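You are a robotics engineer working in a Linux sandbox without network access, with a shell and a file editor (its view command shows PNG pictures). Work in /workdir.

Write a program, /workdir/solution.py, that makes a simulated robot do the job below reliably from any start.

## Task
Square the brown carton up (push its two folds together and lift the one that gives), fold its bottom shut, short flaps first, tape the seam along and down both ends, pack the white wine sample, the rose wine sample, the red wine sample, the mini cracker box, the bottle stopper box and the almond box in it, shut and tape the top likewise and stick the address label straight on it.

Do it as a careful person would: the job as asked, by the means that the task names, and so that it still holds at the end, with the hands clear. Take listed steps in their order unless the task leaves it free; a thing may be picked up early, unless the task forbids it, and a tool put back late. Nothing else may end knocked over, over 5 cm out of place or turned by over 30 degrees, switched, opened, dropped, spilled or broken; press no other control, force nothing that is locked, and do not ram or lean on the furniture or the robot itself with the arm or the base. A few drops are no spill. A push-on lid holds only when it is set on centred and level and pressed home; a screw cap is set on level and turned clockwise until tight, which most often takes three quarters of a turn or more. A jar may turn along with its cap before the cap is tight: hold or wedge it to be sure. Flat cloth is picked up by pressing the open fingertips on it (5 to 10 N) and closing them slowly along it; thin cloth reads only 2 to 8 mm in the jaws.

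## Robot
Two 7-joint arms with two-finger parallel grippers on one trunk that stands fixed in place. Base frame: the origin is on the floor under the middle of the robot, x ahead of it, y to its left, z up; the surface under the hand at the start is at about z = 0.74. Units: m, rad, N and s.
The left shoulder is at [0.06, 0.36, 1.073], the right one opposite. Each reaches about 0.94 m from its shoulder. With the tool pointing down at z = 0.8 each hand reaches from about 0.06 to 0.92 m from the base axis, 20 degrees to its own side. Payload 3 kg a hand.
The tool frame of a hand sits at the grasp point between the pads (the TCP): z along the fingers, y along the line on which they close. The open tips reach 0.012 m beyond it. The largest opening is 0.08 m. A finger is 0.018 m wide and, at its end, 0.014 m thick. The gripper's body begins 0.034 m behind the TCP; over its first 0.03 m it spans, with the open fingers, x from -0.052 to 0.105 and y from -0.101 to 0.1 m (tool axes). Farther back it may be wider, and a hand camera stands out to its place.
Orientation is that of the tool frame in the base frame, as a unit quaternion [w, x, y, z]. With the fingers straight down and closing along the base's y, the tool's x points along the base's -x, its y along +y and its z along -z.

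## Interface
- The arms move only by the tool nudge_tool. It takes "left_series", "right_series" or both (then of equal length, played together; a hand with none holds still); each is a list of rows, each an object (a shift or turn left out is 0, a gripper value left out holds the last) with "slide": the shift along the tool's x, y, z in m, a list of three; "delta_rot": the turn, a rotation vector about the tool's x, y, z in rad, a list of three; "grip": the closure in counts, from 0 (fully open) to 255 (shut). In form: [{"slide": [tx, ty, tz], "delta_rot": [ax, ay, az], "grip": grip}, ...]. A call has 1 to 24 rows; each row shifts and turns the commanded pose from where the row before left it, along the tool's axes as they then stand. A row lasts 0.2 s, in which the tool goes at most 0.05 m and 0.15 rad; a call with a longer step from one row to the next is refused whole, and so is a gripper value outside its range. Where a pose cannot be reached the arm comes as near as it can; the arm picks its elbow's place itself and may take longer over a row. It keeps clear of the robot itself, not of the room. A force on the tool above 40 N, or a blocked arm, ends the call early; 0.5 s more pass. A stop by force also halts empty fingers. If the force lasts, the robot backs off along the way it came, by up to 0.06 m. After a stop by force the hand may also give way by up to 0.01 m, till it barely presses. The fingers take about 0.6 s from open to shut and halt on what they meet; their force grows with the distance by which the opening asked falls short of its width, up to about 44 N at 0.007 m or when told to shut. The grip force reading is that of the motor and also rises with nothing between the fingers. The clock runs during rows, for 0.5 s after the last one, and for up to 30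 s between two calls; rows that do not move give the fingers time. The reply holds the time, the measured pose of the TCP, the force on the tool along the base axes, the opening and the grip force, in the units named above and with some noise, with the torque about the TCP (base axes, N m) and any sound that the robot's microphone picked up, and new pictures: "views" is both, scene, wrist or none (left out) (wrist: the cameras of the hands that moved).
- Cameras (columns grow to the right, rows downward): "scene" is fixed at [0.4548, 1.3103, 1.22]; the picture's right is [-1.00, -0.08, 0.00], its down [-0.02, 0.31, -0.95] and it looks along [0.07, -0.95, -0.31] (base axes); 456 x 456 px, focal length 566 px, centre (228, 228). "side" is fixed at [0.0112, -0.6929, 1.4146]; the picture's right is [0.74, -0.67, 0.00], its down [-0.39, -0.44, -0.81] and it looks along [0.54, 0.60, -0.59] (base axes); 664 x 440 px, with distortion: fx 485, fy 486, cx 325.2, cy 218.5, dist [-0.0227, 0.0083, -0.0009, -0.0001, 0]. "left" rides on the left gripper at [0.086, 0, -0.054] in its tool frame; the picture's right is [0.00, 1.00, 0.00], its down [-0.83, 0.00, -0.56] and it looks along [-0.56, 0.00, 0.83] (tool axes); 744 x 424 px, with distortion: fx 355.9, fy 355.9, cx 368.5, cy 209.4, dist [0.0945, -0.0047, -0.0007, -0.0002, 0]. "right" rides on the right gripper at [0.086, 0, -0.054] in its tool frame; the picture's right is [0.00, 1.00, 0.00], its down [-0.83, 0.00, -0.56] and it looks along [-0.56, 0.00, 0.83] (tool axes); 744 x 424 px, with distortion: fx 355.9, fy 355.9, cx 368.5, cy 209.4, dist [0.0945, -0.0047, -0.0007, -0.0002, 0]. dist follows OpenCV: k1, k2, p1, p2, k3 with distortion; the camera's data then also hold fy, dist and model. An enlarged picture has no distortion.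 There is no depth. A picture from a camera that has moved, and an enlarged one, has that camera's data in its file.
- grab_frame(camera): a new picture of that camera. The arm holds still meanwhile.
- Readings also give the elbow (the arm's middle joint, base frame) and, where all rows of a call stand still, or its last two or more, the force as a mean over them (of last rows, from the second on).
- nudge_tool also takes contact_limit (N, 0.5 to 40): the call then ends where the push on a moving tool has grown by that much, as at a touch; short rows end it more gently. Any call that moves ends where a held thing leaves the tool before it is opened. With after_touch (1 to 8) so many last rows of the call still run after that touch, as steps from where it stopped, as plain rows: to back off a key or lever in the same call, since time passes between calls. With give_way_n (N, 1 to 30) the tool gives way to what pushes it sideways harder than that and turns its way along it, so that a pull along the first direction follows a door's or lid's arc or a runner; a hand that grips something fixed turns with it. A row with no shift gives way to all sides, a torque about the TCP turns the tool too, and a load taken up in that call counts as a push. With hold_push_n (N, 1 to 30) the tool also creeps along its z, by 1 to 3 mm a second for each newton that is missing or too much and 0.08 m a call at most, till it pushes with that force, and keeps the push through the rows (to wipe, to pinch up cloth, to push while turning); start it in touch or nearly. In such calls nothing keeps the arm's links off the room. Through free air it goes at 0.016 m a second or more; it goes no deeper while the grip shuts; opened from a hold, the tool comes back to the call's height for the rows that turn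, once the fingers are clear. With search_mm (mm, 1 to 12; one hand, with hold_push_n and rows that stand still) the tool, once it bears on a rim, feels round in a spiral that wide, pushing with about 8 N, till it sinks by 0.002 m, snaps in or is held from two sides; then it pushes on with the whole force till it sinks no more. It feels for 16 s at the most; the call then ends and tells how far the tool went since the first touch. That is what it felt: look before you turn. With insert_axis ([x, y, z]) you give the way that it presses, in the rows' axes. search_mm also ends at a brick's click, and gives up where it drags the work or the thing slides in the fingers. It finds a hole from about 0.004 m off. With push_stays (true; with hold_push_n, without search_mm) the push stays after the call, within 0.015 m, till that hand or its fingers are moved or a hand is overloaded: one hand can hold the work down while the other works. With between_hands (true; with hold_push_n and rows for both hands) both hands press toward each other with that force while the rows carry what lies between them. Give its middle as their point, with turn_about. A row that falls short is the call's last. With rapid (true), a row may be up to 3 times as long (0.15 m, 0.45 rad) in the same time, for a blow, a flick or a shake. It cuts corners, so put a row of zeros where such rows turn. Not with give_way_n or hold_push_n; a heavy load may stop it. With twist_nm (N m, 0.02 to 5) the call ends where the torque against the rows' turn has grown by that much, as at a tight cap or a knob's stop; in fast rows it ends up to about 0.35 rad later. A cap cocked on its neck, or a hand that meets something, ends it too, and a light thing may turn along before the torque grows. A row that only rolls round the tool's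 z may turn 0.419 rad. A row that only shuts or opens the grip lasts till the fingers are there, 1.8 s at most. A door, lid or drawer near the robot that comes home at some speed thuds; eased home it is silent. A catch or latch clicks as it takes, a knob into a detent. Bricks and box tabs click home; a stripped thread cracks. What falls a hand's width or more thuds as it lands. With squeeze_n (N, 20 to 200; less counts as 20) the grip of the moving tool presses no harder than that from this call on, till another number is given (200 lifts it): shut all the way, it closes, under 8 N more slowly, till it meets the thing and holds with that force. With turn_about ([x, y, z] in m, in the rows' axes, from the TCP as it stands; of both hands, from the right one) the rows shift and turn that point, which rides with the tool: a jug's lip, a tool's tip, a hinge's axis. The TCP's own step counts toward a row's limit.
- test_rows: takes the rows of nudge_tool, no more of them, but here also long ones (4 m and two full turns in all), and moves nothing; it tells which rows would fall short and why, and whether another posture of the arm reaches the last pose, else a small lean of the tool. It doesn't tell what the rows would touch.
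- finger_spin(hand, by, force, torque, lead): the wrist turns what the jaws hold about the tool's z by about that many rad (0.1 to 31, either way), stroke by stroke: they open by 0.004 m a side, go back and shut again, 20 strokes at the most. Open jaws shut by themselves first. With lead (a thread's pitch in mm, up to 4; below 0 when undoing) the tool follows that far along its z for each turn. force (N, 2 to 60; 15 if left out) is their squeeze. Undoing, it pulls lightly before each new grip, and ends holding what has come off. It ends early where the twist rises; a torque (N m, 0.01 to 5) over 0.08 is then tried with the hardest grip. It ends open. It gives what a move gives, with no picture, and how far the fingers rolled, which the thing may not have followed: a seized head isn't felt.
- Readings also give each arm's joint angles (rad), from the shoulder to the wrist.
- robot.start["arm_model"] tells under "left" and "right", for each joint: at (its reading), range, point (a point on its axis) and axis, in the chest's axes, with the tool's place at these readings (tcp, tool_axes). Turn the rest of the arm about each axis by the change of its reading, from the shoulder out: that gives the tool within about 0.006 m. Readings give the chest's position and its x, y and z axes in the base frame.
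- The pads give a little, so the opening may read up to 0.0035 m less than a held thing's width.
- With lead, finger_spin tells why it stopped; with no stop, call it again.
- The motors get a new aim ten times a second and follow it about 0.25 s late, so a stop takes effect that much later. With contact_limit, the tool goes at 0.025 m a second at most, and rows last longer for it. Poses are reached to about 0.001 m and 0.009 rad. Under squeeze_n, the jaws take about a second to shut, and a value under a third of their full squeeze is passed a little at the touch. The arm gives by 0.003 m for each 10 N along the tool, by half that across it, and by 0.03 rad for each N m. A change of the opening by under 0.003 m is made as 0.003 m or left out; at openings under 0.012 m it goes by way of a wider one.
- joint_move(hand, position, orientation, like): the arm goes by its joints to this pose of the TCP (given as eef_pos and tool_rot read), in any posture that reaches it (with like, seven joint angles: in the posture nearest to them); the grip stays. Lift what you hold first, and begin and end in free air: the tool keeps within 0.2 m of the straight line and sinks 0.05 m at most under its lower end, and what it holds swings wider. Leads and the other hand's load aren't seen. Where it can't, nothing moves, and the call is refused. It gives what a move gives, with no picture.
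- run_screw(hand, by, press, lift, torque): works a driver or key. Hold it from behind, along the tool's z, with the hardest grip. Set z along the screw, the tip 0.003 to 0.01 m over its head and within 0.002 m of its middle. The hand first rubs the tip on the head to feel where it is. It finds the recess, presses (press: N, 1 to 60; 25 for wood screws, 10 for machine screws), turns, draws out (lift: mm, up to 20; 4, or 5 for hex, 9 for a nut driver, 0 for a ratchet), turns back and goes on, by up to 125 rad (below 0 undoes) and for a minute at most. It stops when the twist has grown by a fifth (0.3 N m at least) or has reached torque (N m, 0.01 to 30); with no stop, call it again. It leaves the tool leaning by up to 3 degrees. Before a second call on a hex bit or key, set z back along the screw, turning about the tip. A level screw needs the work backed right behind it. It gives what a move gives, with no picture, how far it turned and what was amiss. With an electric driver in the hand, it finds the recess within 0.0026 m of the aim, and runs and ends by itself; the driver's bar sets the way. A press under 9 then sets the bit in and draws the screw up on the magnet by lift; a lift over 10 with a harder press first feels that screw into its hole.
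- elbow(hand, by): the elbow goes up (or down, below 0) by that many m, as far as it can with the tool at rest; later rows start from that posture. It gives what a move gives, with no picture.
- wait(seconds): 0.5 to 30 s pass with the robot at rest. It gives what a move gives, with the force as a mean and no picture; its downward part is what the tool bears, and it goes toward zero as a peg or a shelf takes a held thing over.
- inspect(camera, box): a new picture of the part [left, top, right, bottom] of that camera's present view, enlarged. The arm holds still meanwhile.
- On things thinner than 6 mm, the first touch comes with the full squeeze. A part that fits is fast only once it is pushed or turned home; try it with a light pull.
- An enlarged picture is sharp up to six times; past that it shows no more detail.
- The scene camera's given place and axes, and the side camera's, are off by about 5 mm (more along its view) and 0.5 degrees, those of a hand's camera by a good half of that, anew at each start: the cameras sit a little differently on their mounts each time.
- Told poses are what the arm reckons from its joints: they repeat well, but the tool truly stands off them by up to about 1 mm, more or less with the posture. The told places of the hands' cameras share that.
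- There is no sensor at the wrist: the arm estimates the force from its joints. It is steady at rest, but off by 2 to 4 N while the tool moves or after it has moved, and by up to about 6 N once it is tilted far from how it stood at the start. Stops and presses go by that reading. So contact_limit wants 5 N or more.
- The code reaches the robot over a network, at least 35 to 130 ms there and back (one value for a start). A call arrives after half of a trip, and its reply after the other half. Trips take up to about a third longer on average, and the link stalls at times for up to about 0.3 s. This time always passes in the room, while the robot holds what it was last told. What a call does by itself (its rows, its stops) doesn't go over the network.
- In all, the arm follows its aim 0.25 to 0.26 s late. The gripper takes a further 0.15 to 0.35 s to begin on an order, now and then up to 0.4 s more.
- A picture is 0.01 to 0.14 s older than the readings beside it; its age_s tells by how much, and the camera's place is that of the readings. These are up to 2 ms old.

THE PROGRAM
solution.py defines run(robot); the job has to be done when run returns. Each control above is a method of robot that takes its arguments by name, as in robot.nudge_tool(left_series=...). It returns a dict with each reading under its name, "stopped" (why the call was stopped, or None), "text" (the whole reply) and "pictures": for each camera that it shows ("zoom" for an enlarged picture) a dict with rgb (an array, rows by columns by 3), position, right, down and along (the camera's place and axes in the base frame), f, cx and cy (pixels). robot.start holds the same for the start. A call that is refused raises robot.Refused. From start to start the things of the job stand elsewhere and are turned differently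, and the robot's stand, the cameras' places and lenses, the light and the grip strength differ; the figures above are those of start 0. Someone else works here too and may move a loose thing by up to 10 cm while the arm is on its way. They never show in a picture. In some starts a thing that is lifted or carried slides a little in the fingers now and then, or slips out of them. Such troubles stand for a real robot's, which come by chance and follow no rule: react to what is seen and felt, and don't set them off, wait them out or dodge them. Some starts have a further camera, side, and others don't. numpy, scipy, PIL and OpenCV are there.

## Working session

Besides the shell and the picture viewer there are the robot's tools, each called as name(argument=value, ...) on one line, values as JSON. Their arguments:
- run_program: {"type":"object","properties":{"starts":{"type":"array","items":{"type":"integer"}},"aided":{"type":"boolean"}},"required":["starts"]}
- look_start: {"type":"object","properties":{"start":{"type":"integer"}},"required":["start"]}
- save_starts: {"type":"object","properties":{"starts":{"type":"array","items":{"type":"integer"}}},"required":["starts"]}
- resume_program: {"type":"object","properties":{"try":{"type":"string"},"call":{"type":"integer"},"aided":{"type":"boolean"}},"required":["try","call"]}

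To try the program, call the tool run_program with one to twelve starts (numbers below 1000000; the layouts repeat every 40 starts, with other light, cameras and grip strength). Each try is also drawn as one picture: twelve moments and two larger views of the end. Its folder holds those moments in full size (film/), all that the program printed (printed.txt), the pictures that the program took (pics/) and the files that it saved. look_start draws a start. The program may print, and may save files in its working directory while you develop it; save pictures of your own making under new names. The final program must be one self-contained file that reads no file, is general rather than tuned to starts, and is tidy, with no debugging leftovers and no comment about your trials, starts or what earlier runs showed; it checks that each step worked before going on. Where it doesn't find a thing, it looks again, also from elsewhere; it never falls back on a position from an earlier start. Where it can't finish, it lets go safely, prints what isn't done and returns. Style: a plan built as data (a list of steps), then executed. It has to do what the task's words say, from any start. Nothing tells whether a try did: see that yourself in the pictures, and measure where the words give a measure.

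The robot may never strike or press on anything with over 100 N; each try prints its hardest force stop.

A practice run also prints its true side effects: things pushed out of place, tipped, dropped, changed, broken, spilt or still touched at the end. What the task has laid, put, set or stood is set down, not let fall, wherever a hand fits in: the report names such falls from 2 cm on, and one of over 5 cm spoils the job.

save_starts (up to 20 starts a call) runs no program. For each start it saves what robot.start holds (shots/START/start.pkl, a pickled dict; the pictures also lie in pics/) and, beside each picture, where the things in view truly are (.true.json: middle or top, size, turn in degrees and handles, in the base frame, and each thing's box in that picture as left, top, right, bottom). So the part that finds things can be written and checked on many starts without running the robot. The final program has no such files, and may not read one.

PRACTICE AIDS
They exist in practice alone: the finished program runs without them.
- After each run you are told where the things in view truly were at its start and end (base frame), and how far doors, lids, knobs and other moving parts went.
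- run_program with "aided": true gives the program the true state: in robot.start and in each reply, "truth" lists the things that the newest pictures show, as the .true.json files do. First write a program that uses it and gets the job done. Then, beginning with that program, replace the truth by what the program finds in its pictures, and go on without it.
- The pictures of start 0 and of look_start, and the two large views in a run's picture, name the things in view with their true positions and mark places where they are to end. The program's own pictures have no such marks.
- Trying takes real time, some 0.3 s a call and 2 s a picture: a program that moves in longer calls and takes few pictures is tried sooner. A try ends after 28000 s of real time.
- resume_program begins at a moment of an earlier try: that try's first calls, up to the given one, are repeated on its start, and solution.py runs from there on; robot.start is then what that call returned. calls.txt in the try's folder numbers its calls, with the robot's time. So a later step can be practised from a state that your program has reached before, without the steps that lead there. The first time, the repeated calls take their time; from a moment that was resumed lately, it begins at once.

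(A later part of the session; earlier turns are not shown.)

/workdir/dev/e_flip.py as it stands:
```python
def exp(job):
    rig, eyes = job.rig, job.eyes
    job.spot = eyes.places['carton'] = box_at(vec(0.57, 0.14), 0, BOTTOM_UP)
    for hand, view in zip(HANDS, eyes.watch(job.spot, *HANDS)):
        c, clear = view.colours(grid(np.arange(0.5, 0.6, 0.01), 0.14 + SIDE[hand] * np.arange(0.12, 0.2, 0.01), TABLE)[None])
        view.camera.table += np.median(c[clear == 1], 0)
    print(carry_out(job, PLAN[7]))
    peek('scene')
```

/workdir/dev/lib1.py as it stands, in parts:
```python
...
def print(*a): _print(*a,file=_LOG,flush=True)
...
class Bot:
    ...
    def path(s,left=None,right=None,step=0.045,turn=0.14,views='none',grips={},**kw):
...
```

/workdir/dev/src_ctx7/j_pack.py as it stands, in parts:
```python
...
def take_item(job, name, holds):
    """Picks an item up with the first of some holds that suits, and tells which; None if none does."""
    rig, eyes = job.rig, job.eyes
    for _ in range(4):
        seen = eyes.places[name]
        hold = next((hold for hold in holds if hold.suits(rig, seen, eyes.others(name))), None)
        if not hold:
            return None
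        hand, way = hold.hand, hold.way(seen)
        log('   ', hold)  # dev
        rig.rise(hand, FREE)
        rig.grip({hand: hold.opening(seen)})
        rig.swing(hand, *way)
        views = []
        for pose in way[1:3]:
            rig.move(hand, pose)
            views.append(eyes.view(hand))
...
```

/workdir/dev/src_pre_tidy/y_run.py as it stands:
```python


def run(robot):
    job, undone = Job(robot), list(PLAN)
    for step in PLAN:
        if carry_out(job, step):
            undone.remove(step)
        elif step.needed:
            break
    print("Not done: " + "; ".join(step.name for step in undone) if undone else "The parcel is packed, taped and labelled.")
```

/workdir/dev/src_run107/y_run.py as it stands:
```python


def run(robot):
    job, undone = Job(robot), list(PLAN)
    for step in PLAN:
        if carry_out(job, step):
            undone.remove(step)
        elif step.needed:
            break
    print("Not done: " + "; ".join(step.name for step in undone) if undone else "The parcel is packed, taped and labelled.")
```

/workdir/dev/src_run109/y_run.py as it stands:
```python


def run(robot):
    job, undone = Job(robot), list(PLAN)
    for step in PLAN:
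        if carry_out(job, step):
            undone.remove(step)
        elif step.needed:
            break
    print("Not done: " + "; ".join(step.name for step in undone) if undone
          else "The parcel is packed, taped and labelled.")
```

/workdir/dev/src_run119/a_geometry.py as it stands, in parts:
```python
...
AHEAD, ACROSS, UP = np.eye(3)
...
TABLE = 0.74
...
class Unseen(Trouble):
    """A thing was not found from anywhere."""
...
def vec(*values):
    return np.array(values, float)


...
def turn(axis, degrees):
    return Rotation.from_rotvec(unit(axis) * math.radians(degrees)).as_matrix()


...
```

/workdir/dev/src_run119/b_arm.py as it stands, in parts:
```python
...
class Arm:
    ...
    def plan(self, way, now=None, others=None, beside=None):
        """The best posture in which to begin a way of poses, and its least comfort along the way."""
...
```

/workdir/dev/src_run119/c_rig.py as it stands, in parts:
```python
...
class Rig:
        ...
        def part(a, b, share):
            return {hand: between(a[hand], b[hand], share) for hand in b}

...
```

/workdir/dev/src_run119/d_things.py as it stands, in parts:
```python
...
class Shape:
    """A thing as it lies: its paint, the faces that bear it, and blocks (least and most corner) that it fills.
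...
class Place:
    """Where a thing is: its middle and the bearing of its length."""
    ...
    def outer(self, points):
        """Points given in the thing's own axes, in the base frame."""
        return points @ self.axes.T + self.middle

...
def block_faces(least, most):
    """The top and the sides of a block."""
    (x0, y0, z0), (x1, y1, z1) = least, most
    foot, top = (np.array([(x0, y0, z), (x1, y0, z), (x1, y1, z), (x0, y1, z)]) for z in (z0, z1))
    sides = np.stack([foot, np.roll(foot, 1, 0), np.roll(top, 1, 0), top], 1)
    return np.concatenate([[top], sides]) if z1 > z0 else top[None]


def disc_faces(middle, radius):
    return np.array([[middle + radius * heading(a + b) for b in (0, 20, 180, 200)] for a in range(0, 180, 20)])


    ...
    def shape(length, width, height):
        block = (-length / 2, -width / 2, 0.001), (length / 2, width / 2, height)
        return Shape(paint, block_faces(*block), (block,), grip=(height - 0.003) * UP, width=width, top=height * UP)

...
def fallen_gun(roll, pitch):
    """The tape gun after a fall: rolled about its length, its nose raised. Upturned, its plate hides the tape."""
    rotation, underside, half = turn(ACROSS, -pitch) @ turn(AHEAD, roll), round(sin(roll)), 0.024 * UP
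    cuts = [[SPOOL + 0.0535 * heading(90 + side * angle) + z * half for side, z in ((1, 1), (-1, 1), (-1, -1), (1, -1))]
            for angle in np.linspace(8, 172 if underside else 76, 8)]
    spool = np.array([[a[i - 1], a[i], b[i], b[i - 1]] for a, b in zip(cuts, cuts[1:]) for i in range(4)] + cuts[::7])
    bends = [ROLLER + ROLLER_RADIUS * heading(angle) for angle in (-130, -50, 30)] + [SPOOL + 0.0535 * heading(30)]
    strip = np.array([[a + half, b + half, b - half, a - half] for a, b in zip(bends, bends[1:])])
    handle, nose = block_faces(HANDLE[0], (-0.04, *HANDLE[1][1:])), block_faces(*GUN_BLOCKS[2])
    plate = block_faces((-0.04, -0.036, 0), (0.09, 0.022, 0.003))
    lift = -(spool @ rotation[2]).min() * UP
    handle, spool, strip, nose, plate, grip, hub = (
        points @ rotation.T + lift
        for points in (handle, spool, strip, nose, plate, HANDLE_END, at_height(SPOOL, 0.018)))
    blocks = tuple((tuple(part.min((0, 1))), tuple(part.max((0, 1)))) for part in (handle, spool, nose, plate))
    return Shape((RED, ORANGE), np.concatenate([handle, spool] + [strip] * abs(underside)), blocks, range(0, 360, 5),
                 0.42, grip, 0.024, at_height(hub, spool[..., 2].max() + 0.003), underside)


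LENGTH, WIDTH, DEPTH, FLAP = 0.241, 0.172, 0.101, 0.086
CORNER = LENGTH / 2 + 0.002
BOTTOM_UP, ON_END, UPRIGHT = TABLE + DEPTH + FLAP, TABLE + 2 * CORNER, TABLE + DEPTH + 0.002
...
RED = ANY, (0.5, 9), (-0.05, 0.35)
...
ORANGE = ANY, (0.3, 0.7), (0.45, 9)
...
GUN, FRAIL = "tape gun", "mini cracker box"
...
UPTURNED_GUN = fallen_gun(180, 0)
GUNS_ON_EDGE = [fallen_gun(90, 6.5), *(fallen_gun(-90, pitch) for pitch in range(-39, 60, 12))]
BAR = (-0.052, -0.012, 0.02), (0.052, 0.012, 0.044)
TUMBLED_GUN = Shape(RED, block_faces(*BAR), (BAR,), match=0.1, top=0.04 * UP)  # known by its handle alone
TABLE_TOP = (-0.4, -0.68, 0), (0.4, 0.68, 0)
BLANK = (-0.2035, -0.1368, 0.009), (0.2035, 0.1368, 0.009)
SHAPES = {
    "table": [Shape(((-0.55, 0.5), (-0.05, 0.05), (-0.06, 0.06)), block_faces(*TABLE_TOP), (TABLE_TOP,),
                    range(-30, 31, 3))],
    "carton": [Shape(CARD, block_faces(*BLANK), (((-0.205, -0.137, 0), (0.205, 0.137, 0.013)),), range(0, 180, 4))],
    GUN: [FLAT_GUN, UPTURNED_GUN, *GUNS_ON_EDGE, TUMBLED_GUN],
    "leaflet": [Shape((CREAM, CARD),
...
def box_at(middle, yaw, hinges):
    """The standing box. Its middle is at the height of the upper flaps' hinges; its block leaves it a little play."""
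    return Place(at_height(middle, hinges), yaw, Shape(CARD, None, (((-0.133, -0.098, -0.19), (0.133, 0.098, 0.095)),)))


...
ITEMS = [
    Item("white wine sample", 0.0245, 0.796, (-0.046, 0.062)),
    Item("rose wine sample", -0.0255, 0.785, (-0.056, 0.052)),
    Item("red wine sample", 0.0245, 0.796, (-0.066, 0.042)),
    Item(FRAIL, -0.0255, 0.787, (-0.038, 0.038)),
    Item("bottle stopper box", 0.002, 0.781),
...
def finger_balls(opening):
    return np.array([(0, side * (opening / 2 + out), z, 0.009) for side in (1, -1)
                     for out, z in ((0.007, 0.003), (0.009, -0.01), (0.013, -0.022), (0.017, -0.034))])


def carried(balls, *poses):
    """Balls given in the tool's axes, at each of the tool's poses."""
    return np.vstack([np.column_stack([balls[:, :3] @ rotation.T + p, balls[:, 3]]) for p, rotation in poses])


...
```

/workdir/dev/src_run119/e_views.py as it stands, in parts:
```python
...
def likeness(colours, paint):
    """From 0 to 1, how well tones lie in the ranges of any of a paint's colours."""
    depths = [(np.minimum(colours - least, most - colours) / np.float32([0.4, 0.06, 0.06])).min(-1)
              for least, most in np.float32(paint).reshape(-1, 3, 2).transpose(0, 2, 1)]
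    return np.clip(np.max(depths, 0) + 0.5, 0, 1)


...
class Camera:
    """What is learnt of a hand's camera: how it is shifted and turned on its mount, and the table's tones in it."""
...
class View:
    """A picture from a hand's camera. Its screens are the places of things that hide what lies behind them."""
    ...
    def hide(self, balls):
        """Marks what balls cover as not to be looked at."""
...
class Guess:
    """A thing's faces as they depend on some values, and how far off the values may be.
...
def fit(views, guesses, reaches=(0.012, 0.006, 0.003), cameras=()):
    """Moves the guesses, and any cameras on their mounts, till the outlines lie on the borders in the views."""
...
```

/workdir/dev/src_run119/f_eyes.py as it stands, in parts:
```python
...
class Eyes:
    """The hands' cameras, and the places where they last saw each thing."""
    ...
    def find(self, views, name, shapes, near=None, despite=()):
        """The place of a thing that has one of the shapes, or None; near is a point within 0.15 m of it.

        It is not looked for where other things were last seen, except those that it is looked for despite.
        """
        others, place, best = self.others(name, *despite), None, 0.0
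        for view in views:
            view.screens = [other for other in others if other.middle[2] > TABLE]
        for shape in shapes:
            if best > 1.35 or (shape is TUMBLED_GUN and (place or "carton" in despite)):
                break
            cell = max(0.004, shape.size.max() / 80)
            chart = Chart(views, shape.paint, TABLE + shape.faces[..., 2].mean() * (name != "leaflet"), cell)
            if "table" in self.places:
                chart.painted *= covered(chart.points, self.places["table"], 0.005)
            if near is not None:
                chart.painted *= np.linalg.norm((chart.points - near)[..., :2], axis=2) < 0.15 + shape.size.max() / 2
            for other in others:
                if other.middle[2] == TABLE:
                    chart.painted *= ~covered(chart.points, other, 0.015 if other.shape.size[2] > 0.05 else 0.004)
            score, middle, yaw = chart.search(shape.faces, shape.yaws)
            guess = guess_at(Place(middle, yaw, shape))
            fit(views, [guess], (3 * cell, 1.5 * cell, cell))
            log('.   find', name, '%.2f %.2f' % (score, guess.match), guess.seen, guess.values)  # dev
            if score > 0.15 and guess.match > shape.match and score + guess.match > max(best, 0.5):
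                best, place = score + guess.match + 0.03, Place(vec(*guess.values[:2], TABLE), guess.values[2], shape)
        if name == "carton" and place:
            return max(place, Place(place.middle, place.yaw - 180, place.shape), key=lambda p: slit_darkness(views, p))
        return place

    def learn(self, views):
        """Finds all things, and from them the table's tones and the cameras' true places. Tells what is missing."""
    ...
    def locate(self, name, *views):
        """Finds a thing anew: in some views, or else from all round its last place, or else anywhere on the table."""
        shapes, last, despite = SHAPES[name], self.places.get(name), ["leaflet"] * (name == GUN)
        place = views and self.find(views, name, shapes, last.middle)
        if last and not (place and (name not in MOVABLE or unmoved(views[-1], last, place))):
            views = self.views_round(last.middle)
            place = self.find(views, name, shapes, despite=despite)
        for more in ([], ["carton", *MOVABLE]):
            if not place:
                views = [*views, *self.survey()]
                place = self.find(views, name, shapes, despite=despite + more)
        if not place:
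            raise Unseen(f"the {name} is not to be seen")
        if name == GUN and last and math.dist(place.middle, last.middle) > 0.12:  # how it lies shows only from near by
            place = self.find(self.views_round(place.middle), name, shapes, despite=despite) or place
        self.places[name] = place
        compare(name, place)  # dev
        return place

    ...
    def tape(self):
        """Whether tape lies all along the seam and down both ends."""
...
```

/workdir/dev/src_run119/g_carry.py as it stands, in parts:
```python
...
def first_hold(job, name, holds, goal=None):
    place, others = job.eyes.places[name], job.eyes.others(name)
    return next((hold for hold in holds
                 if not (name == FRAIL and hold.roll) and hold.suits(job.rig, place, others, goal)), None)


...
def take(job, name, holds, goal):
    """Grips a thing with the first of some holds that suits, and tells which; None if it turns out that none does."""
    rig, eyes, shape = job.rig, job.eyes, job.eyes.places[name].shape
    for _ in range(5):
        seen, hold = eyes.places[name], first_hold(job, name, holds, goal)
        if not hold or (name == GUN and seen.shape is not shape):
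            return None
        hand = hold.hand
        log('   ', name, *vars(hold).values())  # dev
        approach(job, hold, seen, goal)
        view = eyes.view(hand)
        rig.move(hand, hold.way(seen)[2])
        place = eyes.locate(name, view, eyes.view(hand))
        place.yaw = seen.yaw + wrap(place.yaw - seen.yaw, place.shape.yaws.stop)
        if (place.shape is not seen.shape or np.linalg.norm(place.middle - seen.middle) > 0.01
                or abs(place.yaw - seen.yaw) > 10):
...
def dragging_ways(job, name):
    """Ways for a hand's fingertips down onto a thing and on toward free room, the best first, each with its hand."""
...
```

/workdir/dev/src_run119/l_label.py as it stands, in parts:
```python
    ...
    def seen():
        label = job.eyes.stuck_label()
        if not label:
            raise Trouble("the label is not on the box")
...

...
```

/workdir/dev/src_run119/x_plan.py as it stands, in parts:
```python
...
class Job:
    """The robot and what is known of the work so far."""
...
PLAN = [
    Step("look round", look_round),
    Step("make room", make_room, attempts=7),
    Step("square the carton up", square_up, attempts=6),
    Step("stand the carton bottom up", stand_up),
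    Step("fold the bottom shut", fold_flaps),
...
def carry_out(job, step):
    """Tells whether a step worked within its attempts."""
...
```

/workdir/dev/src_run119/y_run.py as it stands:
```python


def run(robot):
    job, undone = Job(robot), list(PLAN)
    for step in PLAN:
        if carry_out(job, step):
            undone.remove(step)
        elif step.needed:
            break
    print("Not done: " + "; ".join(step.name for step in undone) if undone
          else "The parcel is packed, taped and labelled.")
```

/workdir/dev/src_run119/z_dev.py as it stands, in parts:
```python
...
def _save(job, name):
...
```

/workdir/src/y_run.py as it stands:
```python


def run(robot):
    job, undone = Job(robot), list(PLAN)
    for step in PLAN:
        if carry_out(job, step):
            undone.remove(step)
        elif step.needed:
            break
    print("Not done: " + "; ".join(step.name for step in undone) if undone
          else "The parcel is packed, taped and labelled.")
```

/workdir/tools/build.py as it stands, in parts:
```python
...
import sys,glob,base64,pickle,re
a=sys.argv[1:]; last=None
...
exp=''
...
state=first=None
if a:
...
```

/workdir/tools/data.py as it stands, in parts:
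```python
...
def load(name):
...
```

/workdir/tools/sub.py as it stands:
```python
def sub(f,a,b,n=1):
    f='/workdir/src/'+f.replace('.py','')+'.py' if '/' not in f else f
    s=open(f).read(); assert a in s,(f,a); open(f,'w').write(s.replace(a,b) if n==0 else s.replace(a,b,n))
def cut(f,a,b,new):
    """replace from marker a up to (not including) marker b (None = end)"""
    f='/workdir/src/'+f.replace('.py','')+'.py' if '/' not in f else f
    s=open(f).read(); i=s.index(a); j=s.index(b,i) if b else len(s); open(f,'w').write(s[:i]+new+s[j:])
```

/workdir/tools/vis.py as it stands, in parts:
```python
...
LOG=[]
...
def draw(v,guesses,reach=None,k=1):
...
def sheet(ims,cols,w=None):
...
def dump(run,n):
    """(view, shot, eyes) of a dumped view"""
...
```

```bash
cd /workdir && cat tools/data.py tools/env.py | head -40; cat > tools/rec.py <<'EOF'
"""views from the pictures of a final-build run"""
exec(open('/workdir/tools/vis.py').read())
import json,glob,os
def compare(*a,**k): pass
def rec_view(eyes,run,name):
    d=json.load(open(f'/workdir/runs/{run}/pics/{name}.json'))
    pic={k:(np.array(v) if isinstance(v,list) else v) for k,v in d.items()}
    pic['rgb']=cv2.imread(f'/workdir/runs/{run}/pics/{name}.png')[...,::-1].copy()
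    v=View(eyes.cameras[name.split('_')[1]],pic)
    M=np.column_stack([(0,1,0),(-.83,0,-.56),(-.56,0,.83)]); R=v.told@M.T; p=pic['position']-R@(.086,0,-.054)
    v.hide(carried(finger_balls(.08),(p,R))); return v
def rec_names(run): return sorted((os.path.basename(f)[:-4] for f in glob.glob(f'/workdir/runs/{run}/pics/*.png')),key=lambda n:int(n.split('_')[0]))
def rec_eyes(run):
    eyes=Eyes(None); names=[n for n in rec_names(run) if not n.startswith('000')][:8]
    eyes.learn([rec_view(eyes,run,n) for n in names]); return eyes
EOF
cat > /tmp/g1.py <<'EOF'
exec(open('/workdir/tools/rec.py').read())
run='119_start265'; eyes=rec_eyes(run)
for i in ITEMS: del eyes.places[i.name]
eyes.places['carton']=box_at((.607,.123),-4,UPRIGHT)
views=[rec_view(eyes,run,n) for n in ['547_right','549_right','551_right','553_right']]
LOG.clear(); t=time.time(); print(eyes.find(views,GUN,SHAPES[GUN],despite=['leaflet']),time.time()-t)
for l in LOG: print(l[2:])
for roll in (180,0):
  for pitch in (-15,-25,-35):
    LOG.clear(); p=eyes.find(views,GUN,[fallen_gun(roll,pitch)],despite=['leaflet']); print(roll,pitch,LOG[0][2:])
for half,h in ((.04,.05),(.045,.06),(.045,.08),(.035,.06)):
    B=(-half,-half,.01),(half,half,h)
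    LOG.clear(); p=eyes.find(views,GUN,[Shape((RED,ORANGE),block_faces(*B),(B,),range(0,90,30),.1,top=h*UP)],despite=['leaflet']); print(half,h,LOG[0][2:])
EOF
python3 /tmp/g1.py
```

```text
exec(open('/workdir/tools/env.py').read())
def load(name):
    d=pickle.load(open(name if isinstance(name,str) else f'/workdir/data/survey{name}.pkl','rb'))
    for s in d['shots']: s['pic']['rgb']=cv2.imdecode(s['pic']['rgb'],1)
    return d['shots'],d['truth']
def place(t,turn=0): return Place(vec(*t['centre']),t['yaw']+turn)
"""exec the program's sources for offline work"""
import glob,pickle,sys
sys.path.insert(0,'/workdir/tools')
for _f in sorted(glob.glob('/workdir/src/[a-y]_*.py')): exec(compile(open(_f).read(),_f,'exec'))
np.set_printoptions(precision=3,suppress=True,linewidth=200)
def start(s): return pickle.load(open(f'/workdir/shots/{s}/start.pkl','rb'))
ARM={h:Arm(start(0),h) for h in HANDS}
def show(h,way,tag=''):
    q,c=ARM[h].plan(way); print(tag,h,'c=%.2f'%c,q,'elb',ARM[h].chain(q[None])[2][0,3]); return q,c
None 10.540883541107178
('0.12 0.16', 287, array([  0.687,  -0.051, 214.847]))
('0.19 0.28', 424, array([  0.694,  -0.044, 242.001]))
('0.14 0.07', 861, array([ 0.558, -0.133, 60.614]))
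('0.14 0.05', 787, array([ 0.62 , -0.165, 68.141]))
('0.13 0.07', 905, array([ 0.613, -0.16 , 61.464]))
('0.13 0.08', 976, array([ 0.613, -0.16 , 61.433]))
('0.14 0.05', 904, array([ 0.606, -0.152, 54.722]))
('0.15 0.06', 907, array([ 0.642, -0.15 , 68.865]))
('0.17 0.05', 897, array([ 0.626, -0.128, 62.687]))
('0.19 0.14', 781, array([ 0.657, -0.113, 55.301]))
('0.22 0.15', 750, array([ 0.654, -0.106, 46.355]))
('0.23 0.15', 646, array([ 0.66 , -0.104, 51.379]))
('0.19 0.17', 292, array([ 0.644, -0.11 , 98.195]))
180 -15 ('0.26 0.31', 413, array([  0.689,  -0.046, 245.221]))
180 -25 ('0.25 0.28', 441, array([  0.686,  -0.051, 247.074]))
180 -35 ('0.25 0.27', 511, array([  0.685,  -0.064, 239.637]))
0 -15 ('0.26 0.17', 609, array([ 0.684, -0.11 , 99.436]))
0 -25 ('0.27 0.20', 662, array([ 0.653, -0.115, 60.096]))
0 -35 ('0.26 0.21', 683, array([ 0.656, -0.117, 62.146]))
0.04 0.05 ('0.23 0.21', 362, array([ 0.653, -0.059, 12.071]))
0.045 0.06 ('0.21 0.22', 395, array([  0.616,  -0.041, -25.716]))
0.045 0.08 ('0.20 0.09', 460, array([ 0.651, -0.072, 17.677]))
0.035 0.06 ('0.30 0.20', 322, array([ 0.65 , -0.061, 24.08 ]))
```

```bash
cd /workdir && cat > /tmp/g2.py <<'EOF'
exec(open('/workdir/tools/rec.py').read())
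run='119_start265'; eyes=rec_eyes(run)
for i in ITEMS: del eyes.places[i.name]
eyes.places['carton']=box_at((.607,.123),-4,UPRIGHT)
views=[rec_view(eyes,run,n) for n in ['547_right','549_right','551_right','553_right']]
F=UPTURNED_GUN.faces
def faces(v): return (F-vec(.036,0,.03))@(turn(UP,v[3])@turn(ACROSS,v[4])@turn(AHEAD,v[5])).T+v[:3]
best=None
for p in (15,30):
  for r in (-15,0,15):
    g=Guess((RED,ORANGE),faces,vec(.675,-.075,TABLE+.05,245,p,r),vec(.05,.05,.03,20,20,20)); fit(views,[g],(.02,.012,.006,.004)); print(g.values,g.match,g.seen)
    if not best or g.match>best.match: best=g
ims=[draw(v,[best]) for v in views[:2]]+[np.repeat((likeness(v.tones-v.camera.table,(RED,ORANGE))*255).astype(np.uint8)[...,None],3,2) for v in views[:2]]
sheet(ims,2,500)
EOF
python3 /tmp/g2.py
```

```text
[  0.674  -0.079   0.8   262.261  29.942  29.539] 0.7042642774931671 633
[  0.674  -0.079   0.8   262.265  29.96   29.533] 0.7047005433017711 634
[  0.674  -0.079   0.8   262.265  29.958  29.55 ] 0.7104675551202047 633
[  0.674  -0.079   0.8   262.269  29.971  29.498] 0.7045884116800123 634
[  0.674  -0.079   0.8   262.262  29.952  29.558] 0.7092567887037245 634
[  0.674  -0.079   0.8   262.27   29.961  29.57 ] 0.707876801501278 634
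```

View /workdir/view/a.png

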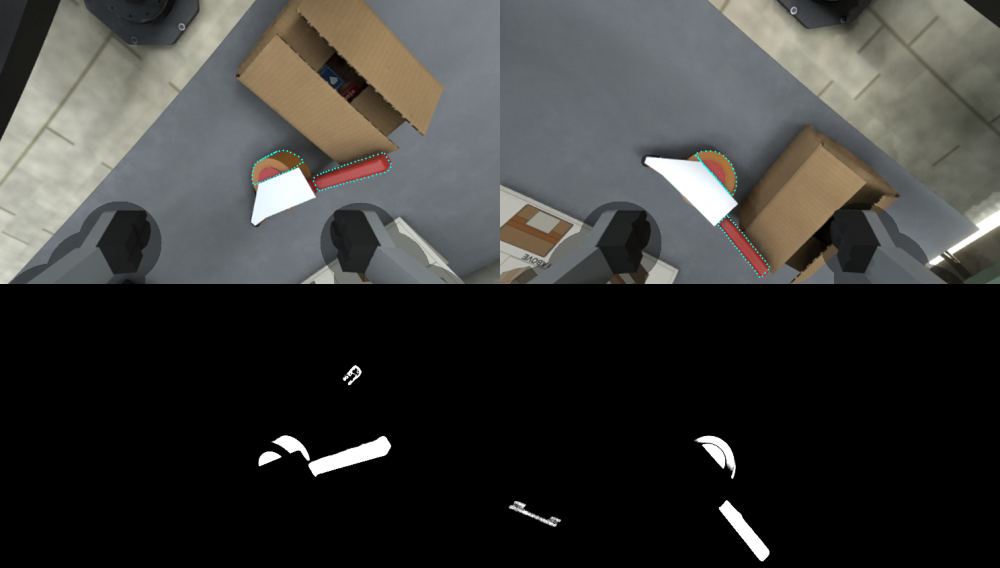

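```bash
cd /workdir && cat > /tmp/s.py <<'EOF'
exec(open('tools/sub.py').read())
sub('d_things','''LENGTH, WIDTH, DEPTH, FLAP = ''','''def tumbled_gun(height, slope):
    """The tape gun known by its handle alone, which slopes where it is propped up on something."""
    bar = block_faces((-0.052, -0.012, -0.012), (0.052, 0.012, 0.012)) @ turn(ACROSS, slope).T + height * UP
    return Shape(RED, bar, (bounds(bar),), range(0, 360 if slope else 180, 10), 0.1, top=(height + 0.008) * UP)


LENGTH, WIDTH, DEPTH, FLAP = ''')
sub('d_things','''def disc_faces(''','''def bounds(faces):
    """The block that holds some faces."""
    return tuple(faces.min((0, 1))), tuple(faces.max((0, 1)))


def disc_faces(''')
sub('d_things','''tuple((tuple(part.min((0, 1))), tuple(part.max((0, 1)))) for part in (handle, spool, nose, plate))''','''tuple(map(bounds, (handle, spool, nose, plate)))''')
sub('d_things','''BAR = (-0.052, -0.012, 0.02), (0.052, 0.012, 0.044)
TUMBLED_GUN = Shape(RED, block_faces(*BAR), (BAR,), match=0.1, top=0.04 * UP)  # known by its handle alone
''','''TUMBLED_GUNS = [tumbled_gun(0.032 + 0.003 * slope, slope) for slope in range(0, 61, 10)]
''')
sub('d_things','*GUNS_ON_EDGE, TUMBLED_GUN]','*GUNS_ON_EDGE, *TUMBLED_GUNS]')
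sub('f_eyes','shape is TUMBLED_GUN and','shape is TUMBLED_GUNS[0] and')
sub('g_carry','''        seen, hold = eyes.places[name], first_hold(job, name, holds, goal)
        if not hold or (name == GUN and seen.shape is not shape):
            return None
''','''        seen = eyes.places[name]
        hold = (name != GUN or seen.shape is shape) and first_hold(job, name, holds, goal)
        if not hold:
            return None
''')
EOF
python3 /tmp/s.py; grep -n "TUMBLED\|BAR\b" src/*.py | cut -c1-140
cat > /tmp/g1.py <<'EOF'
exec(open('/workdir/tools/rec.py').read())
run='119_start265'; eyes=rec_eyes(run)
for i in ITEMS: del eyes.places[i.name]
eyes.places['carton']=box_at((.607,.123),-4,UPRIGHT)
for names in (['547_right','549_right','551_right','553_right'],'557_left 558_right 560_left 561_right 563_left 564_right 566_left 567_right'.split()):
  for hide in (0,1):
    views=[rec_view(eyes,run,n) for n in names]
    if hide:
        for v in views: v.hide(np.array([(.68,-.08,.8,.08),(.72,0,.86,.05),(.73,.06,.89,.05)]))
    LOG.clear(); t=time.time(); p=eyes.find(views,GUN,TUMBLED_GUNS,despite=['leaflet']); print(hide,p and (p.middle,p.yaw,p.shape.top),'%.1f s'%(time.time()-t))
    for l in LOG: print('  ',l[2:])
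v=vec(0.674,-0.079,0.8,262.3,30,29.5); print('true',(vec(-.096,.018,0.0245)-vec(.036,0,.03))@(turn(UP,v[3])@turn(ACROSS,v[4])@turn(AHEAD,v[5])).T+v[:3])
EOF
python3 /tmp/g1.py
```

```text
src/d_things.py:137:TUMBLED_GUNS = [tumbled_gun(0.032 + 0.003 * slope, slope) for slope in range(0, 61, 10)]
src/d_things.py:144:    GUN: [FLAT_GUN, UPTURNED_GUN, *GUNS_ON_EDGE, *TUMBLED_GUNS],
src/f_eyes.py:148:            if best > 1.35 or (shape is TUMBLED_GUNS[0] and (place or "carton" in despite)):
0 (array([0.702, 0.019, 0.74 ]), np.float64(74.87430780545614), array([0.  , 0.  , 0.22])) 3.7 s
   ('0.19 0.17', 292, array([ 0.644, -0.11 , 98.195]))
   ('0.22 0.20', 309, array([ 0.647, -0.111, 98.457]))
   ('0.21 0.56', 122, array([ 0.711,  0.018, 70.825]))
   ('0.26 0.28', 222, array([ 0.699, -0.015, 82.98 ]))
   ('0.13 0.29', 295, array([ 0.694, -0.036, 80.504]))
   ('0.20 0.30', 282, array([ 0.695, -0.033, 78.165]))
   ('0.41 0.62', 113, array([ 0.702,  0.019, 74.874]))
1 None 3.6 s
   ('-0.01 0.00', 261, array([ 0.532, -0.274,  0.   ]))
   ('-0.01 0.00', 278, array([ 0.552, -0.25 ,  0.   ]))
   ('-0.01 0.00', 294, array([ 0.58 , -0.234,  0.   ]))
   ('-0.01 0.00', 280, array([ 0.596, -0.222,  0.   ]))
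   ('-0.01 0.00', 344, array([ 0.46, -0.15, 30.  ]))
   ('-0.01 0.00', 329, array([ 0.464, -0.134, 10.   ]))
   ('0.00 0.00', 115, array([ 0.584,  0.086, 90.   ]))
0 (array([ 0.643, -0.051,  0.74 ]), np.float64(96.06325291397573), array([0.  , 0.  , 0.04])) 4.4 s
   ('0.32 0.23', 141, array([ 0.643, -0.051, 96.063]))
   ('0.27 0.25', 155, array([ 0.623, -0.096, 69.58 ]))
   ('0.22 0.24', 162, array([ 0.627, -0.11 , 83.067]))
   ('0.26 0.12', 132, array([ 0.675, -0.047, 57.065]))
   ('0.20 0.19', 119, array([ 0.691, -0.044, 79.232]))
   ('0.14 0.16', 131, array([ 0.685, -0.049, 91.281]))
   ('0.27 0.14', 66, array([ 0.648,  0.06 , 45.826]))
1 None 4.2 s
   ('-0.01 0.00', 263, array([ 0.684, -0.318, 70.   ]))
   ('-0.01 0.00', 189, array([ 0.904, -0.518,  0.   ]))
   ('-0.01 0.00', 182, array([ 0.872, -0.486,  0.   ]))
   ('-0.01 0.00', 190, array([ 0.844, -0.458,  0.   ]))
   ('-0.01 0.00', 326, array([ 0.616, -0.434, 30.   ]))
   ('-0.01 0.00', 315, array([ 0.604, -0.418, 60.   ]))
   ('-0.01 0.00', 371, array([ 0.584, -0.426, 90.   ]))
true [0.707 0.03  0.87 ]
```

```bash
cd /workdir && cat > /tmp/g1.py <<'EOF'
exec(open('/workdir/tools/rec.py').read())
run='119_start265'; eyes=rec_eyes(run)
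for i in ITEMS: del eyes.places[i.name]
eyes.places['carton']=box_at((.607,.123),-4,UPRIGHT)
for names in (['547_right','549_right','551_right','553_right'],'557_left 558_right 560_left 561_right 563_left 564_right 566_left 567_right'.split()):
    views=[rec_view(eyes,run,n) for n in names]
    LOG.clear(); t=time.time(); p=eyes.find(views,GUN,TUMBLED_GUNS[1:],despite=['leaflet','carton']); print(p and (p.middle,p.yaw,p.shape.top),'%.1f s'%(time.time()-t))
    for l in LOG: print('  ',l[2:])
    for v in views: v.hide(np.array([(.68,-.08,.8,.08),(.72,0,.86,.05),(.73,.06,.89,.05)]))
    LOG.clear(); t=time.time(); p=eyes.find(views,GUN,TUMBLED_GUNS[1:],despite=['leaflet','carton']); print(p and (p.middle,p.yaw,p.shape.top),'%.1f s'%(time.time()-t))
    print([l[2] for l in LOG])
EOF
python3 /tmp/g1.py
```

```text
(array([0.708, 0.021, 0.74 ]), np.float64(76.54842658794456), array([0.  , 0.  , 0.13])) 3.0 s
   ('0.29 0.20', 194, array([ 0.759,  0.045, 63.281]))
   ('0.40 0.33', 240, array([ 0.727,  0.02 , 45.218]))
   ('0.65 0.40', 285, array([ 0.708,  0.021, 76.548]))
   ('0.57 0.47', 210, array([ 0.71 ,  0.065, 82.631]))
   ('0.29 0.58', 230, array([ 0.703,  0.021, 79.556]))
   ('0.41 0.42', 189, array([ 0.702,  0.02 , 76.332]))
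None 3.1 s
['0.01 0.07', '0.01 0.06', '0.01 0.06', '0.00 0.05', '0.01 0.03', '0.00 0.04']
(array([0.719, 0.047, 0.74 ]), np.float64(55.85262168619098), array([0.  , 0.  , 0.13])) 3.4 s
   ('0.27 0.33', 126, array([ 0.739, -0.01 , 48.506]))
   ('0.38 0.46', 143, array([ 0.735,  0.026, 40.015]))
   ('0.66 0.30', 135, array([ 0.719,  0.047, 55.853]))
   ('0.58 0.27', 144, array([ 0.699,  0.041, 47.782]))
   ('0.41 0.23', 123, array([ 0.683,  0.048, 34.278]))
   ('0.27 0.20', 128, array([ 0.666,  0.037, 26.916]))
None 3.3 s
['-0.01 0.03', '-0.01 0.03', '-0.01 0.00', '-0.01 0.00', '-0.01 0.00', '-0.01 0.00']
```

```bash
cd /workdir && cat > /tmp/s.py <<'EOF'
exec(open('tools/sub.py').read())
sub('d_things','''def tumbled_gun(height, slope):
    """The tape gun known by its handle alone, which slopes where it is propped up on something."""
    bar = block_faces((-0.052, -0.012, -0.012), (0.052, 0.012, 0.012)) @ turn(ACROSS, slope).T + height * UP
    return Shape(RED, bar, (bounds(bar),), range(0, 360 if slope else 180, 10), 0.1, top=(height + 0.008) * UP)
''','''def tumbled_gun(slope, yaw):
    """The tape gun known by its handle alone. With its butt propped up, the handle slopes down to the roll of tape."""
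    rotation, middle = turn(ACROSS, slope), (0.032 + 0.003 * slope) * UP
    bar = block_faces((-0.052, -0.012, -0.012), (0.052, 0.012, 0.012)) @ rotation.T + middle
    top = middle + (0.12 * rotation[:, 0] + 0.03 * UP if slope else 0.008 * UP)
    return Shape(RED, bar, (bounds(bar),), range(yaw, yaw + 180, 10), 0.1, top=top)
''')
sub('d_things','''TUMBLED_GUNS = [tumbled_gun(0.032 + 0.003 * slope, slope) for slope in range(0, 61, 10)]
''','''TUMBLED_GUN = tumbled_gun(0, 0)
PROPPED_GUNS = [tumbled_gun(slope, yaw) for slope in range(10, 61, 10) for yaw in (0, 180)]
''')
sub('d_things','*GUNS_ON_EDGE, *TUMBLED_GUNS]','*GUNS_ON_EDGE, TUMBLED_GUN]')
sub('f_eyes','shape is TUMBLED_GUNS[0] and','shape is TUMBLED_GUN and')
sub('f_eyes','''        if not place:
            raise Unseen(f"the {name} is not to be seen")
''','''        if name == GUN and not place:
            place = self.find(views, name, PROPPED_GUNS, despite=despite + ["carton"])
        if not place:
            raise Unseen(f"the {name} is not to be seen")
''')
EOF
python3 /tmp/s.py
cat > /tmp/g1.py <<'EOF'
exec(open('/workdir/tools/rec.py').read())
run='119_start265'; eyes=rec_eyes(run)
home=eyes.places[GUN]
for i in ITEMS: del eyes.places[i.name]
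eyes.places['carton']=box_at((.607,.123),-4,UPRIGHT)
names=[n for n in rec_names(run) if 547<=int(n.split('_')[0])<=582]
views=[rec_view(eyes,run,n) for n in names]
LOG.clear(); t=time.time(); p=eyes.find(views,GUN,PROPPED_GUNS,despite=['leaflet','carton']); print(len(views),p and (p.middle,p.yaw,p.outer(p.shape.top)),'%.1f s'%(time.time()-t))
print([l[2] for l in LOG])
print({k:(v.middle[:2],round(v.yaw,1)) for k,v in eyes.places.items()},{h:(c.error,c.table) for h,c in eyes.cameras.items()})
pickle.dump(({k:(v.middle,v.yaw) for k,v in eyes.places.items()},{h:(c.error,c.table) for h,c in eyes.cameras.items()}),open('/tmp/s265.pkl','wb'))
class R:
    def comfort(s,h,w): return ARM[h].plan(w)[1]
job=Job.__new__(Job); job.rig=R(); job.eyes=eyes; job.gun_home=home; job.dragged=[]; eyes.places[GUN]=p
for hand,poses in dragging_ways(job,GUN):
    print(hand,poses[-2][0],poses[-1][0],poses[-1][1][:,2]); break
EOF
python3 /tmp/g1.py; cat src/c_rig.py
```

```text
20 (array([0.705, 0.03 , 0.74 ]), np.float64(262.00618387205157), array([ 0.691, -0.073,  0.832])) 7.1 s
['0.25 0.23', '0.25 0.24', '0.37 0.36', '0.37 0.24', '0.69 0.27', '0.69 0.58', '0.61 0.29', '0.61 0.36', '0.29 0.19', '0.29 0.22', '0.22 0.15', '0.22 0.12']
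{'table': (array([ 0.803, -0.197]), np.float64(-6.9)), 'carton': (array([0.607, 0.123]), -4), 'tape gun': (array([ 0.579, -0.455]), np.float64(-7.0)), 'leaflet': (array([ 0.947, -0.215]), np.float64(-6.9)), 'label': (array([ 0.576, -0.612]), np.float64(-7.0))} {'left': (array([-0.003,  0.002, -0.   ,  0.002, -0.001, -0.008]), array([ 4.473, -0.026, -0.011], dtype=float32)), 'right': (array([ 0.002, -0.001, -0.001, -0.001,  0.006, -0.003]), array([ 4.675, -0.041, -0.035], dtype=float32))}
right [ 0.691 -0.073  0.844] [ 0.79  -0.087  0.844] [ 0.  0. -1.]

# ---------------------------------------------------------------- moving the robot

TIP = 0.012
OPEN = 0.08
FREE = 1.06
REST = {hand: (vec(0.42, 0.46 * SIDE[hand], 1.14), aimed(-UP, -AHEAD)) for hand in HANDS}


def rising(hand, pose, z):
    """Two poses that lead up to a height: straight up, and then a little nearer if the arm is far out."""
    nearer = unit(at_height(SHOULDER[hand] - pose[0], 0)) * np.interp(stretch(hand, pose[0]), [0.7, 0.78], [0, 0.05])
    return [moved(pose, 0.56 * (z - pose[0][2]) * UP), moved(pose, (z - pose[0][2]) * UP + nearer)]


class Rig:
    """The robot's controls, with poses in the base frame."""

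    def __init__(self, robot):
        self.robot = robot
        self.reading = robot.start
        self.arms = {hand: Arm(robot.start, hand) for hand in HANDS}
        self.aim = {hand: self.pose(hand) for hand in HANDS}

    def pose(self, hand):
        w, x, y, z = self.reading[hand + "_tool_rot"]
        return np.array(self.reading[hand + "_eef_pos"]), Rotation.from_quat([x, y, z, w]).as_matrix()

    def heard(self, sound):
        return bool(re.search(rf"heard:.*\b{sound}\b", self.reading["text"]))

    def width(self, hand):
        return self.reading[hand + "_grip_width"]

    def squeeze(self, hand):
        return self.reading[hand + "_gripper_force"]

    def holds(self, hand):
        return self.squeeze(hand) > 0.9 and self.width(hand) > 0.012

    def joints(self, hand):
        return np.array(self.reading[hand + "_joint angles"])

    def call(self, control, **arguments):
        self.reading = getattr(self.robot, control)(**arguments)
        if self.reading["stopped"]:
            self.aim = {hand: self.pose(hand) for hand in HANDS}
        return self.reading["stopped"]

    def wait(self, seconds):
        self.call("wait", seconds=seconds)

    def grip(self, openings, squeeze=None):
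        """Opens or shuts hands, given as {hand: opening}; a squeeze holds until the next one is given."""
        rows = {hand + "_series": [{"grip": round(255 * (1 - opening / OPEN))}] for hand, opening in openings.items()}
        self.call("nudge_tool", **rows, **({"squeeze_n": squeeze} if squeeze else {}))

    def stations(self, ways, pace, swing):
        """The ways cut into rows, each a {hand: pose}."""
        rows, here = [], {hand: self.aim[hand] for hand in ways}
        for poses in zip(*ways.values()):
            there = dict(zip(ways, poses))
            steps = [apart(here[hand], there[hand]) for hand in ways]
            count = max(1, *(max(distance / pace, angle / swing) for distance, angle in steps))
            rows += [{hand: between(here[hand], there[hand], share) for hand in ways}
                     for share in span(0, 1, 1 / count)]
            here = there
        return rows

    def follow(self, ways, pace=0.045, swing=0.14, gently=False, pressing=False, touch=None, **options):
        """Takes the hands along {hand: poses} together. With touch (N), tells whether they met something."""
        if touch:
            options["contact_limit"] = touch
        rows = self.stations(ways, pace, swing)
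        size = 20 if gently else 24
        for first in range(0, len(rows), size):
            part = rows[first:first + size]
            if gently:
                part = self.eased(part)
            series = {hand + "_series": self.series(hand, [row[hand] for row in part]) for hand in ways}
            stopped = self.call("nudge_tool", **series, **options)
            if stopped and touch and "as much as was asked" in stopped:
                return True
            if stopped:
                raise Trouble(stopped)
            for hand in ways:
                distance, angle = apart(self.pose(hand), self.aim[hand])
                short = (distance > 0.016 or angle > 0.07 + 0.04 * pressing) and "hold_push_n" not in options
                if short or not (pressing or touch):
                    self.aim[hand] = self.pose(hand)
                if short:
                    raise Trouble(f"the {hand} hand fell short by {distance:.3f} m and {angle:.2f} rad")
        return False

    def eased(self, rows):
        """The rows with the first and the last cut up, for a soft start and stop."""
        def part(a, b, share):
            return {hand: between(a[hand], b[hand], share) for hand in b}

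        if len(rows) == 1:
            rows = [part(self.aim, rows[0], 0.5), rows[0]]
        return ([part(self.aim, rows[0], share) for share in (0.15, 0.5)] + rows[:-1]
                + [part(rows[-2], rows[-1], share) for share in (0.5, 0.85)] + rows[-1:])

    def series(self, hand, poses):
        rows = []
        for p, rotation in poses:
            p0, rotation0 = self.aim[hand]
            rows.append({"slide": (rotation0.T @ (p - p0)).tolist(),
                         "delta_rot": to_rotvec(rotation0.T @ rotation).tolist()})
            self.aim[hand] = p, rotation
        return rows

    def move(self, hand, *poses, **options):
        return self.follow({hand: poses}, **options)

    def shift(self, hand, *shifts, **options):
        """Moves a hand by one shift after another."""
        return self.move(hand, *(moved(self.aim[hand], shift) for shift in np.cumsum(shifts, 0)), **options)

    def rise(self, hand, z):
        """Lifts a hand to a height, if it is lower."""
        if self.aim[hand][0][2] < z - 0.005:
            self.move(hand, *rising(hand, self.aim[hand], z))

    def swing(self, hand, *way, beside=None):
        """Goes through free air by the joints to the first pose of a way, in a posture that suits all of it."""
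        if not self.swung(hand, way, beside):
            self.swung(hand, [REST[hand]], None)
            if not self.swung(hand, way, beside):
                self.move(hand, way[0])

    def swung(self, hand, way, beside):
        other = self.arms[OTHER[hand]].balls(self.joints(OTHER[hand])[None])[0]
        posture, _ = self.arms[hand].plan(way, self.joints(hand), other, beside)
        if _ < 0.15: log('  COMFORT', hand, '%.2f' % _)  # dev
        x, y, z, w = Rotation.from_matrix(way[0][1]).as_quat().tolist()
        try:
            stopped = self.call("joint_move", hand=hand, position=way[0][0].tolist(), orientation=[w, x, y, z],
                                like=posture.tolist())
        except self.robot.Refused:
            log('  REFUSED', hand, way[0][0], sys.exc_info()[1])  # dev
            return False
        self.aim[hand] = self.pose(hand)
        if stopped:
            raise Trouble(stopped)
        return True

    def rest(self, *hands):
        for hand in hands:
            if sum(apart(self.aim[hand], REST[hand])) > 0.03:
                self.rise(hand, FREE)
                self.swing(hand, REST[hand])

    def comfort(self, hand, way):
        return self.arms[hand].plan(way)[1]
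```

```bash
cd /workdir && python3 - <<'EOF'
import pickle,base64
raw=base64.b64encode(open('/tmp/s265.pkl','rb').read()).decode()
open('dev/e_265.py','w').write(f'''
def exp(job):
    places, cams = pickle.loads(base64.b64decode({raw!r}))
    job.eyes.places = {{n: Place(m, y, SHAPES[n][0]) for n, (m, y) in places.items()}}
    job.eyes.cameras = {{h: Camera(*c) for h, c in cams.items()}}
    job.eyes.places['carton'] = box_at((.607, .123), -4, UPRIGHT); job.spot = box_at((.61, .12), -5, BOTTOM_UP)
    job.gun_home = job.eyes.places[GUN]
    job.eyes.places[GUN] = replace(job.gun_home, middle=vec(.6, -.05, TABLE))
    job.eyes.locate(GUN)
    for name, step in list(zip(NAMES, PLAN))[NAMES.index('tape2'):]:
        _save(job, name); STEP[0] = name; log('==', name, '%.0f' % job.rig.reading['clock'])
        if not carry_out(job, step) and step.needed: log('GAVE UP'); break
''')
EOF
python3 tools/build.py -x dev/e_265.py
```

```text
(no output)
```

resume_program(try="119_start265", call=491, aided=true)

```text
start 265: the program ran to its end; ended at 1495 s after 241 calls; force stops 0; side effects: none; picture: runs/120_start265/film.png
truly, at the start (base frame, m): brown carton middle [0.607, -0.066, 0.742], turned -97.0 degrees; white wine sample middle [0.54, 0.101, 0.758], turned -17.0 degrees; brown carton inside top [0.563, -0.061, 0.828], turned -97.0 degrees; rose wine sample middle [0.849, 0.259, 0.758], turned -9.0 degrees; red wine sample middle [0.805, -0.175, 0.758], turned 164.0 degrees; mini cracker box middle [0.688, 0.286, 0.757], turned -72.0 degrees; bottle stopper box middle [0.76, 0.26, 0.756], turned 82.0 degrees; almond box middle [0.839, 0.16, 0.755], turned -3.0 degrees; address label middle [0.576, -0.612, 0.815], turned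 -97.0 degrees; brown carton back bottom flap middle [0.493, -0.224, 0.752], turned to 0.0 degrees (shut 90.0, open 0.0); brown carton right bottom flap middle [0.493, -0.259, 0.745], turned to -0.0 degrees (shut 90.0, open 0.0); brown carton back wall middle [0.587, -0.235, 0.752], turned to 178.0 degrees (shut 90.0, open 0.0); brown carton right wall middle [0.582, -0.27, 0.745], turned to 2.0 degrees (shut 90.0, open 0.0); brown carton front bottom flap middle [0.514, -0.055, 0.742], turned to 0.0 degrees (shut 90.0, open 0.0); brown carton back top flap middle [0.68, -0.246, 0.752], turned to 0.0 degrees (shut 90.0, open 0.0); brown carton right top flap middle [0.672, -0.281, 0.745], turned to -0.0 degrees (shut 90.0, open 0.0)
truly, at the end (base frame, m): brown carton middle [0.612, 0.209, 0.792], turned -4.0 degrees; white wine sample middle [0.703, 0.097, 0.765], turned 87.0 degrees; brown carton inside top [0.607, 0.123, 0.748], turned -4.0 degrees; rose wine sample middle [0.508, 0.108, 0.765], turned -94.0 degrees; red wine sample middle [0.666, 0.098, 0.765], turned 87.0 degrees; mini cracker box middle [0.547, 0.106, 0.764], turned -94.0 degrees; bottle stopper box middle [0.607, 0.1, 0.759], turned -94.0 degrees; almond box middle [0.606, 0.102, 0.79], turned -94.0 degrees; address label middle [0.614, 0.08, 0.845], turned -94.0 degrees; red tape gun middle [0.58, -0.456, 0.769], turned -7.0 degrees; label feeder middle [0.602, -0.615, 0.777], turned -97.0 degrees
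truly, parts that move: brown carton back bottom flap turns from 90 (shut) to 0 (open) degrees: 0 at the start, -2.8 to 90.3 on the way, 90 at the end; brown carton right bottom flap turns from 90 (shut) to 0 (open) degrees: -0 at the start, -0 to 121 on the way, 89.7 at the end; brown carton back wall turns from 90 (shut) to 0 (open) degrees: 178 at the start, 45 to 178 on the way, 90.1 at the end; brown carton right wall turns from 90 (shut) to 0 (open) degrees: 2 at the start, 2 to 135 on the way, 89.9 at the end; brown carton front bottom flap turns from 90 (shut) to 0 (open) degrees: 0 at the start, -1.5 to 90.3 on the way, 90 at the end; brown carton back top flap turns from 90 (shut) to 0 (open) degrees: 0 at the start, -0.1 to 90 on the way, 90 at the end; brown carton right top flap turns from 90 (shut) to 0 (open) degrees: -0 at the start, -0 to 121.4 on the way, 89.9 at the end; brown carton left bottom flap turns from 90 (shut) to 0 (open) degrees: 0 at the start, 0 to 120 on the way, 89.7 at the end
```

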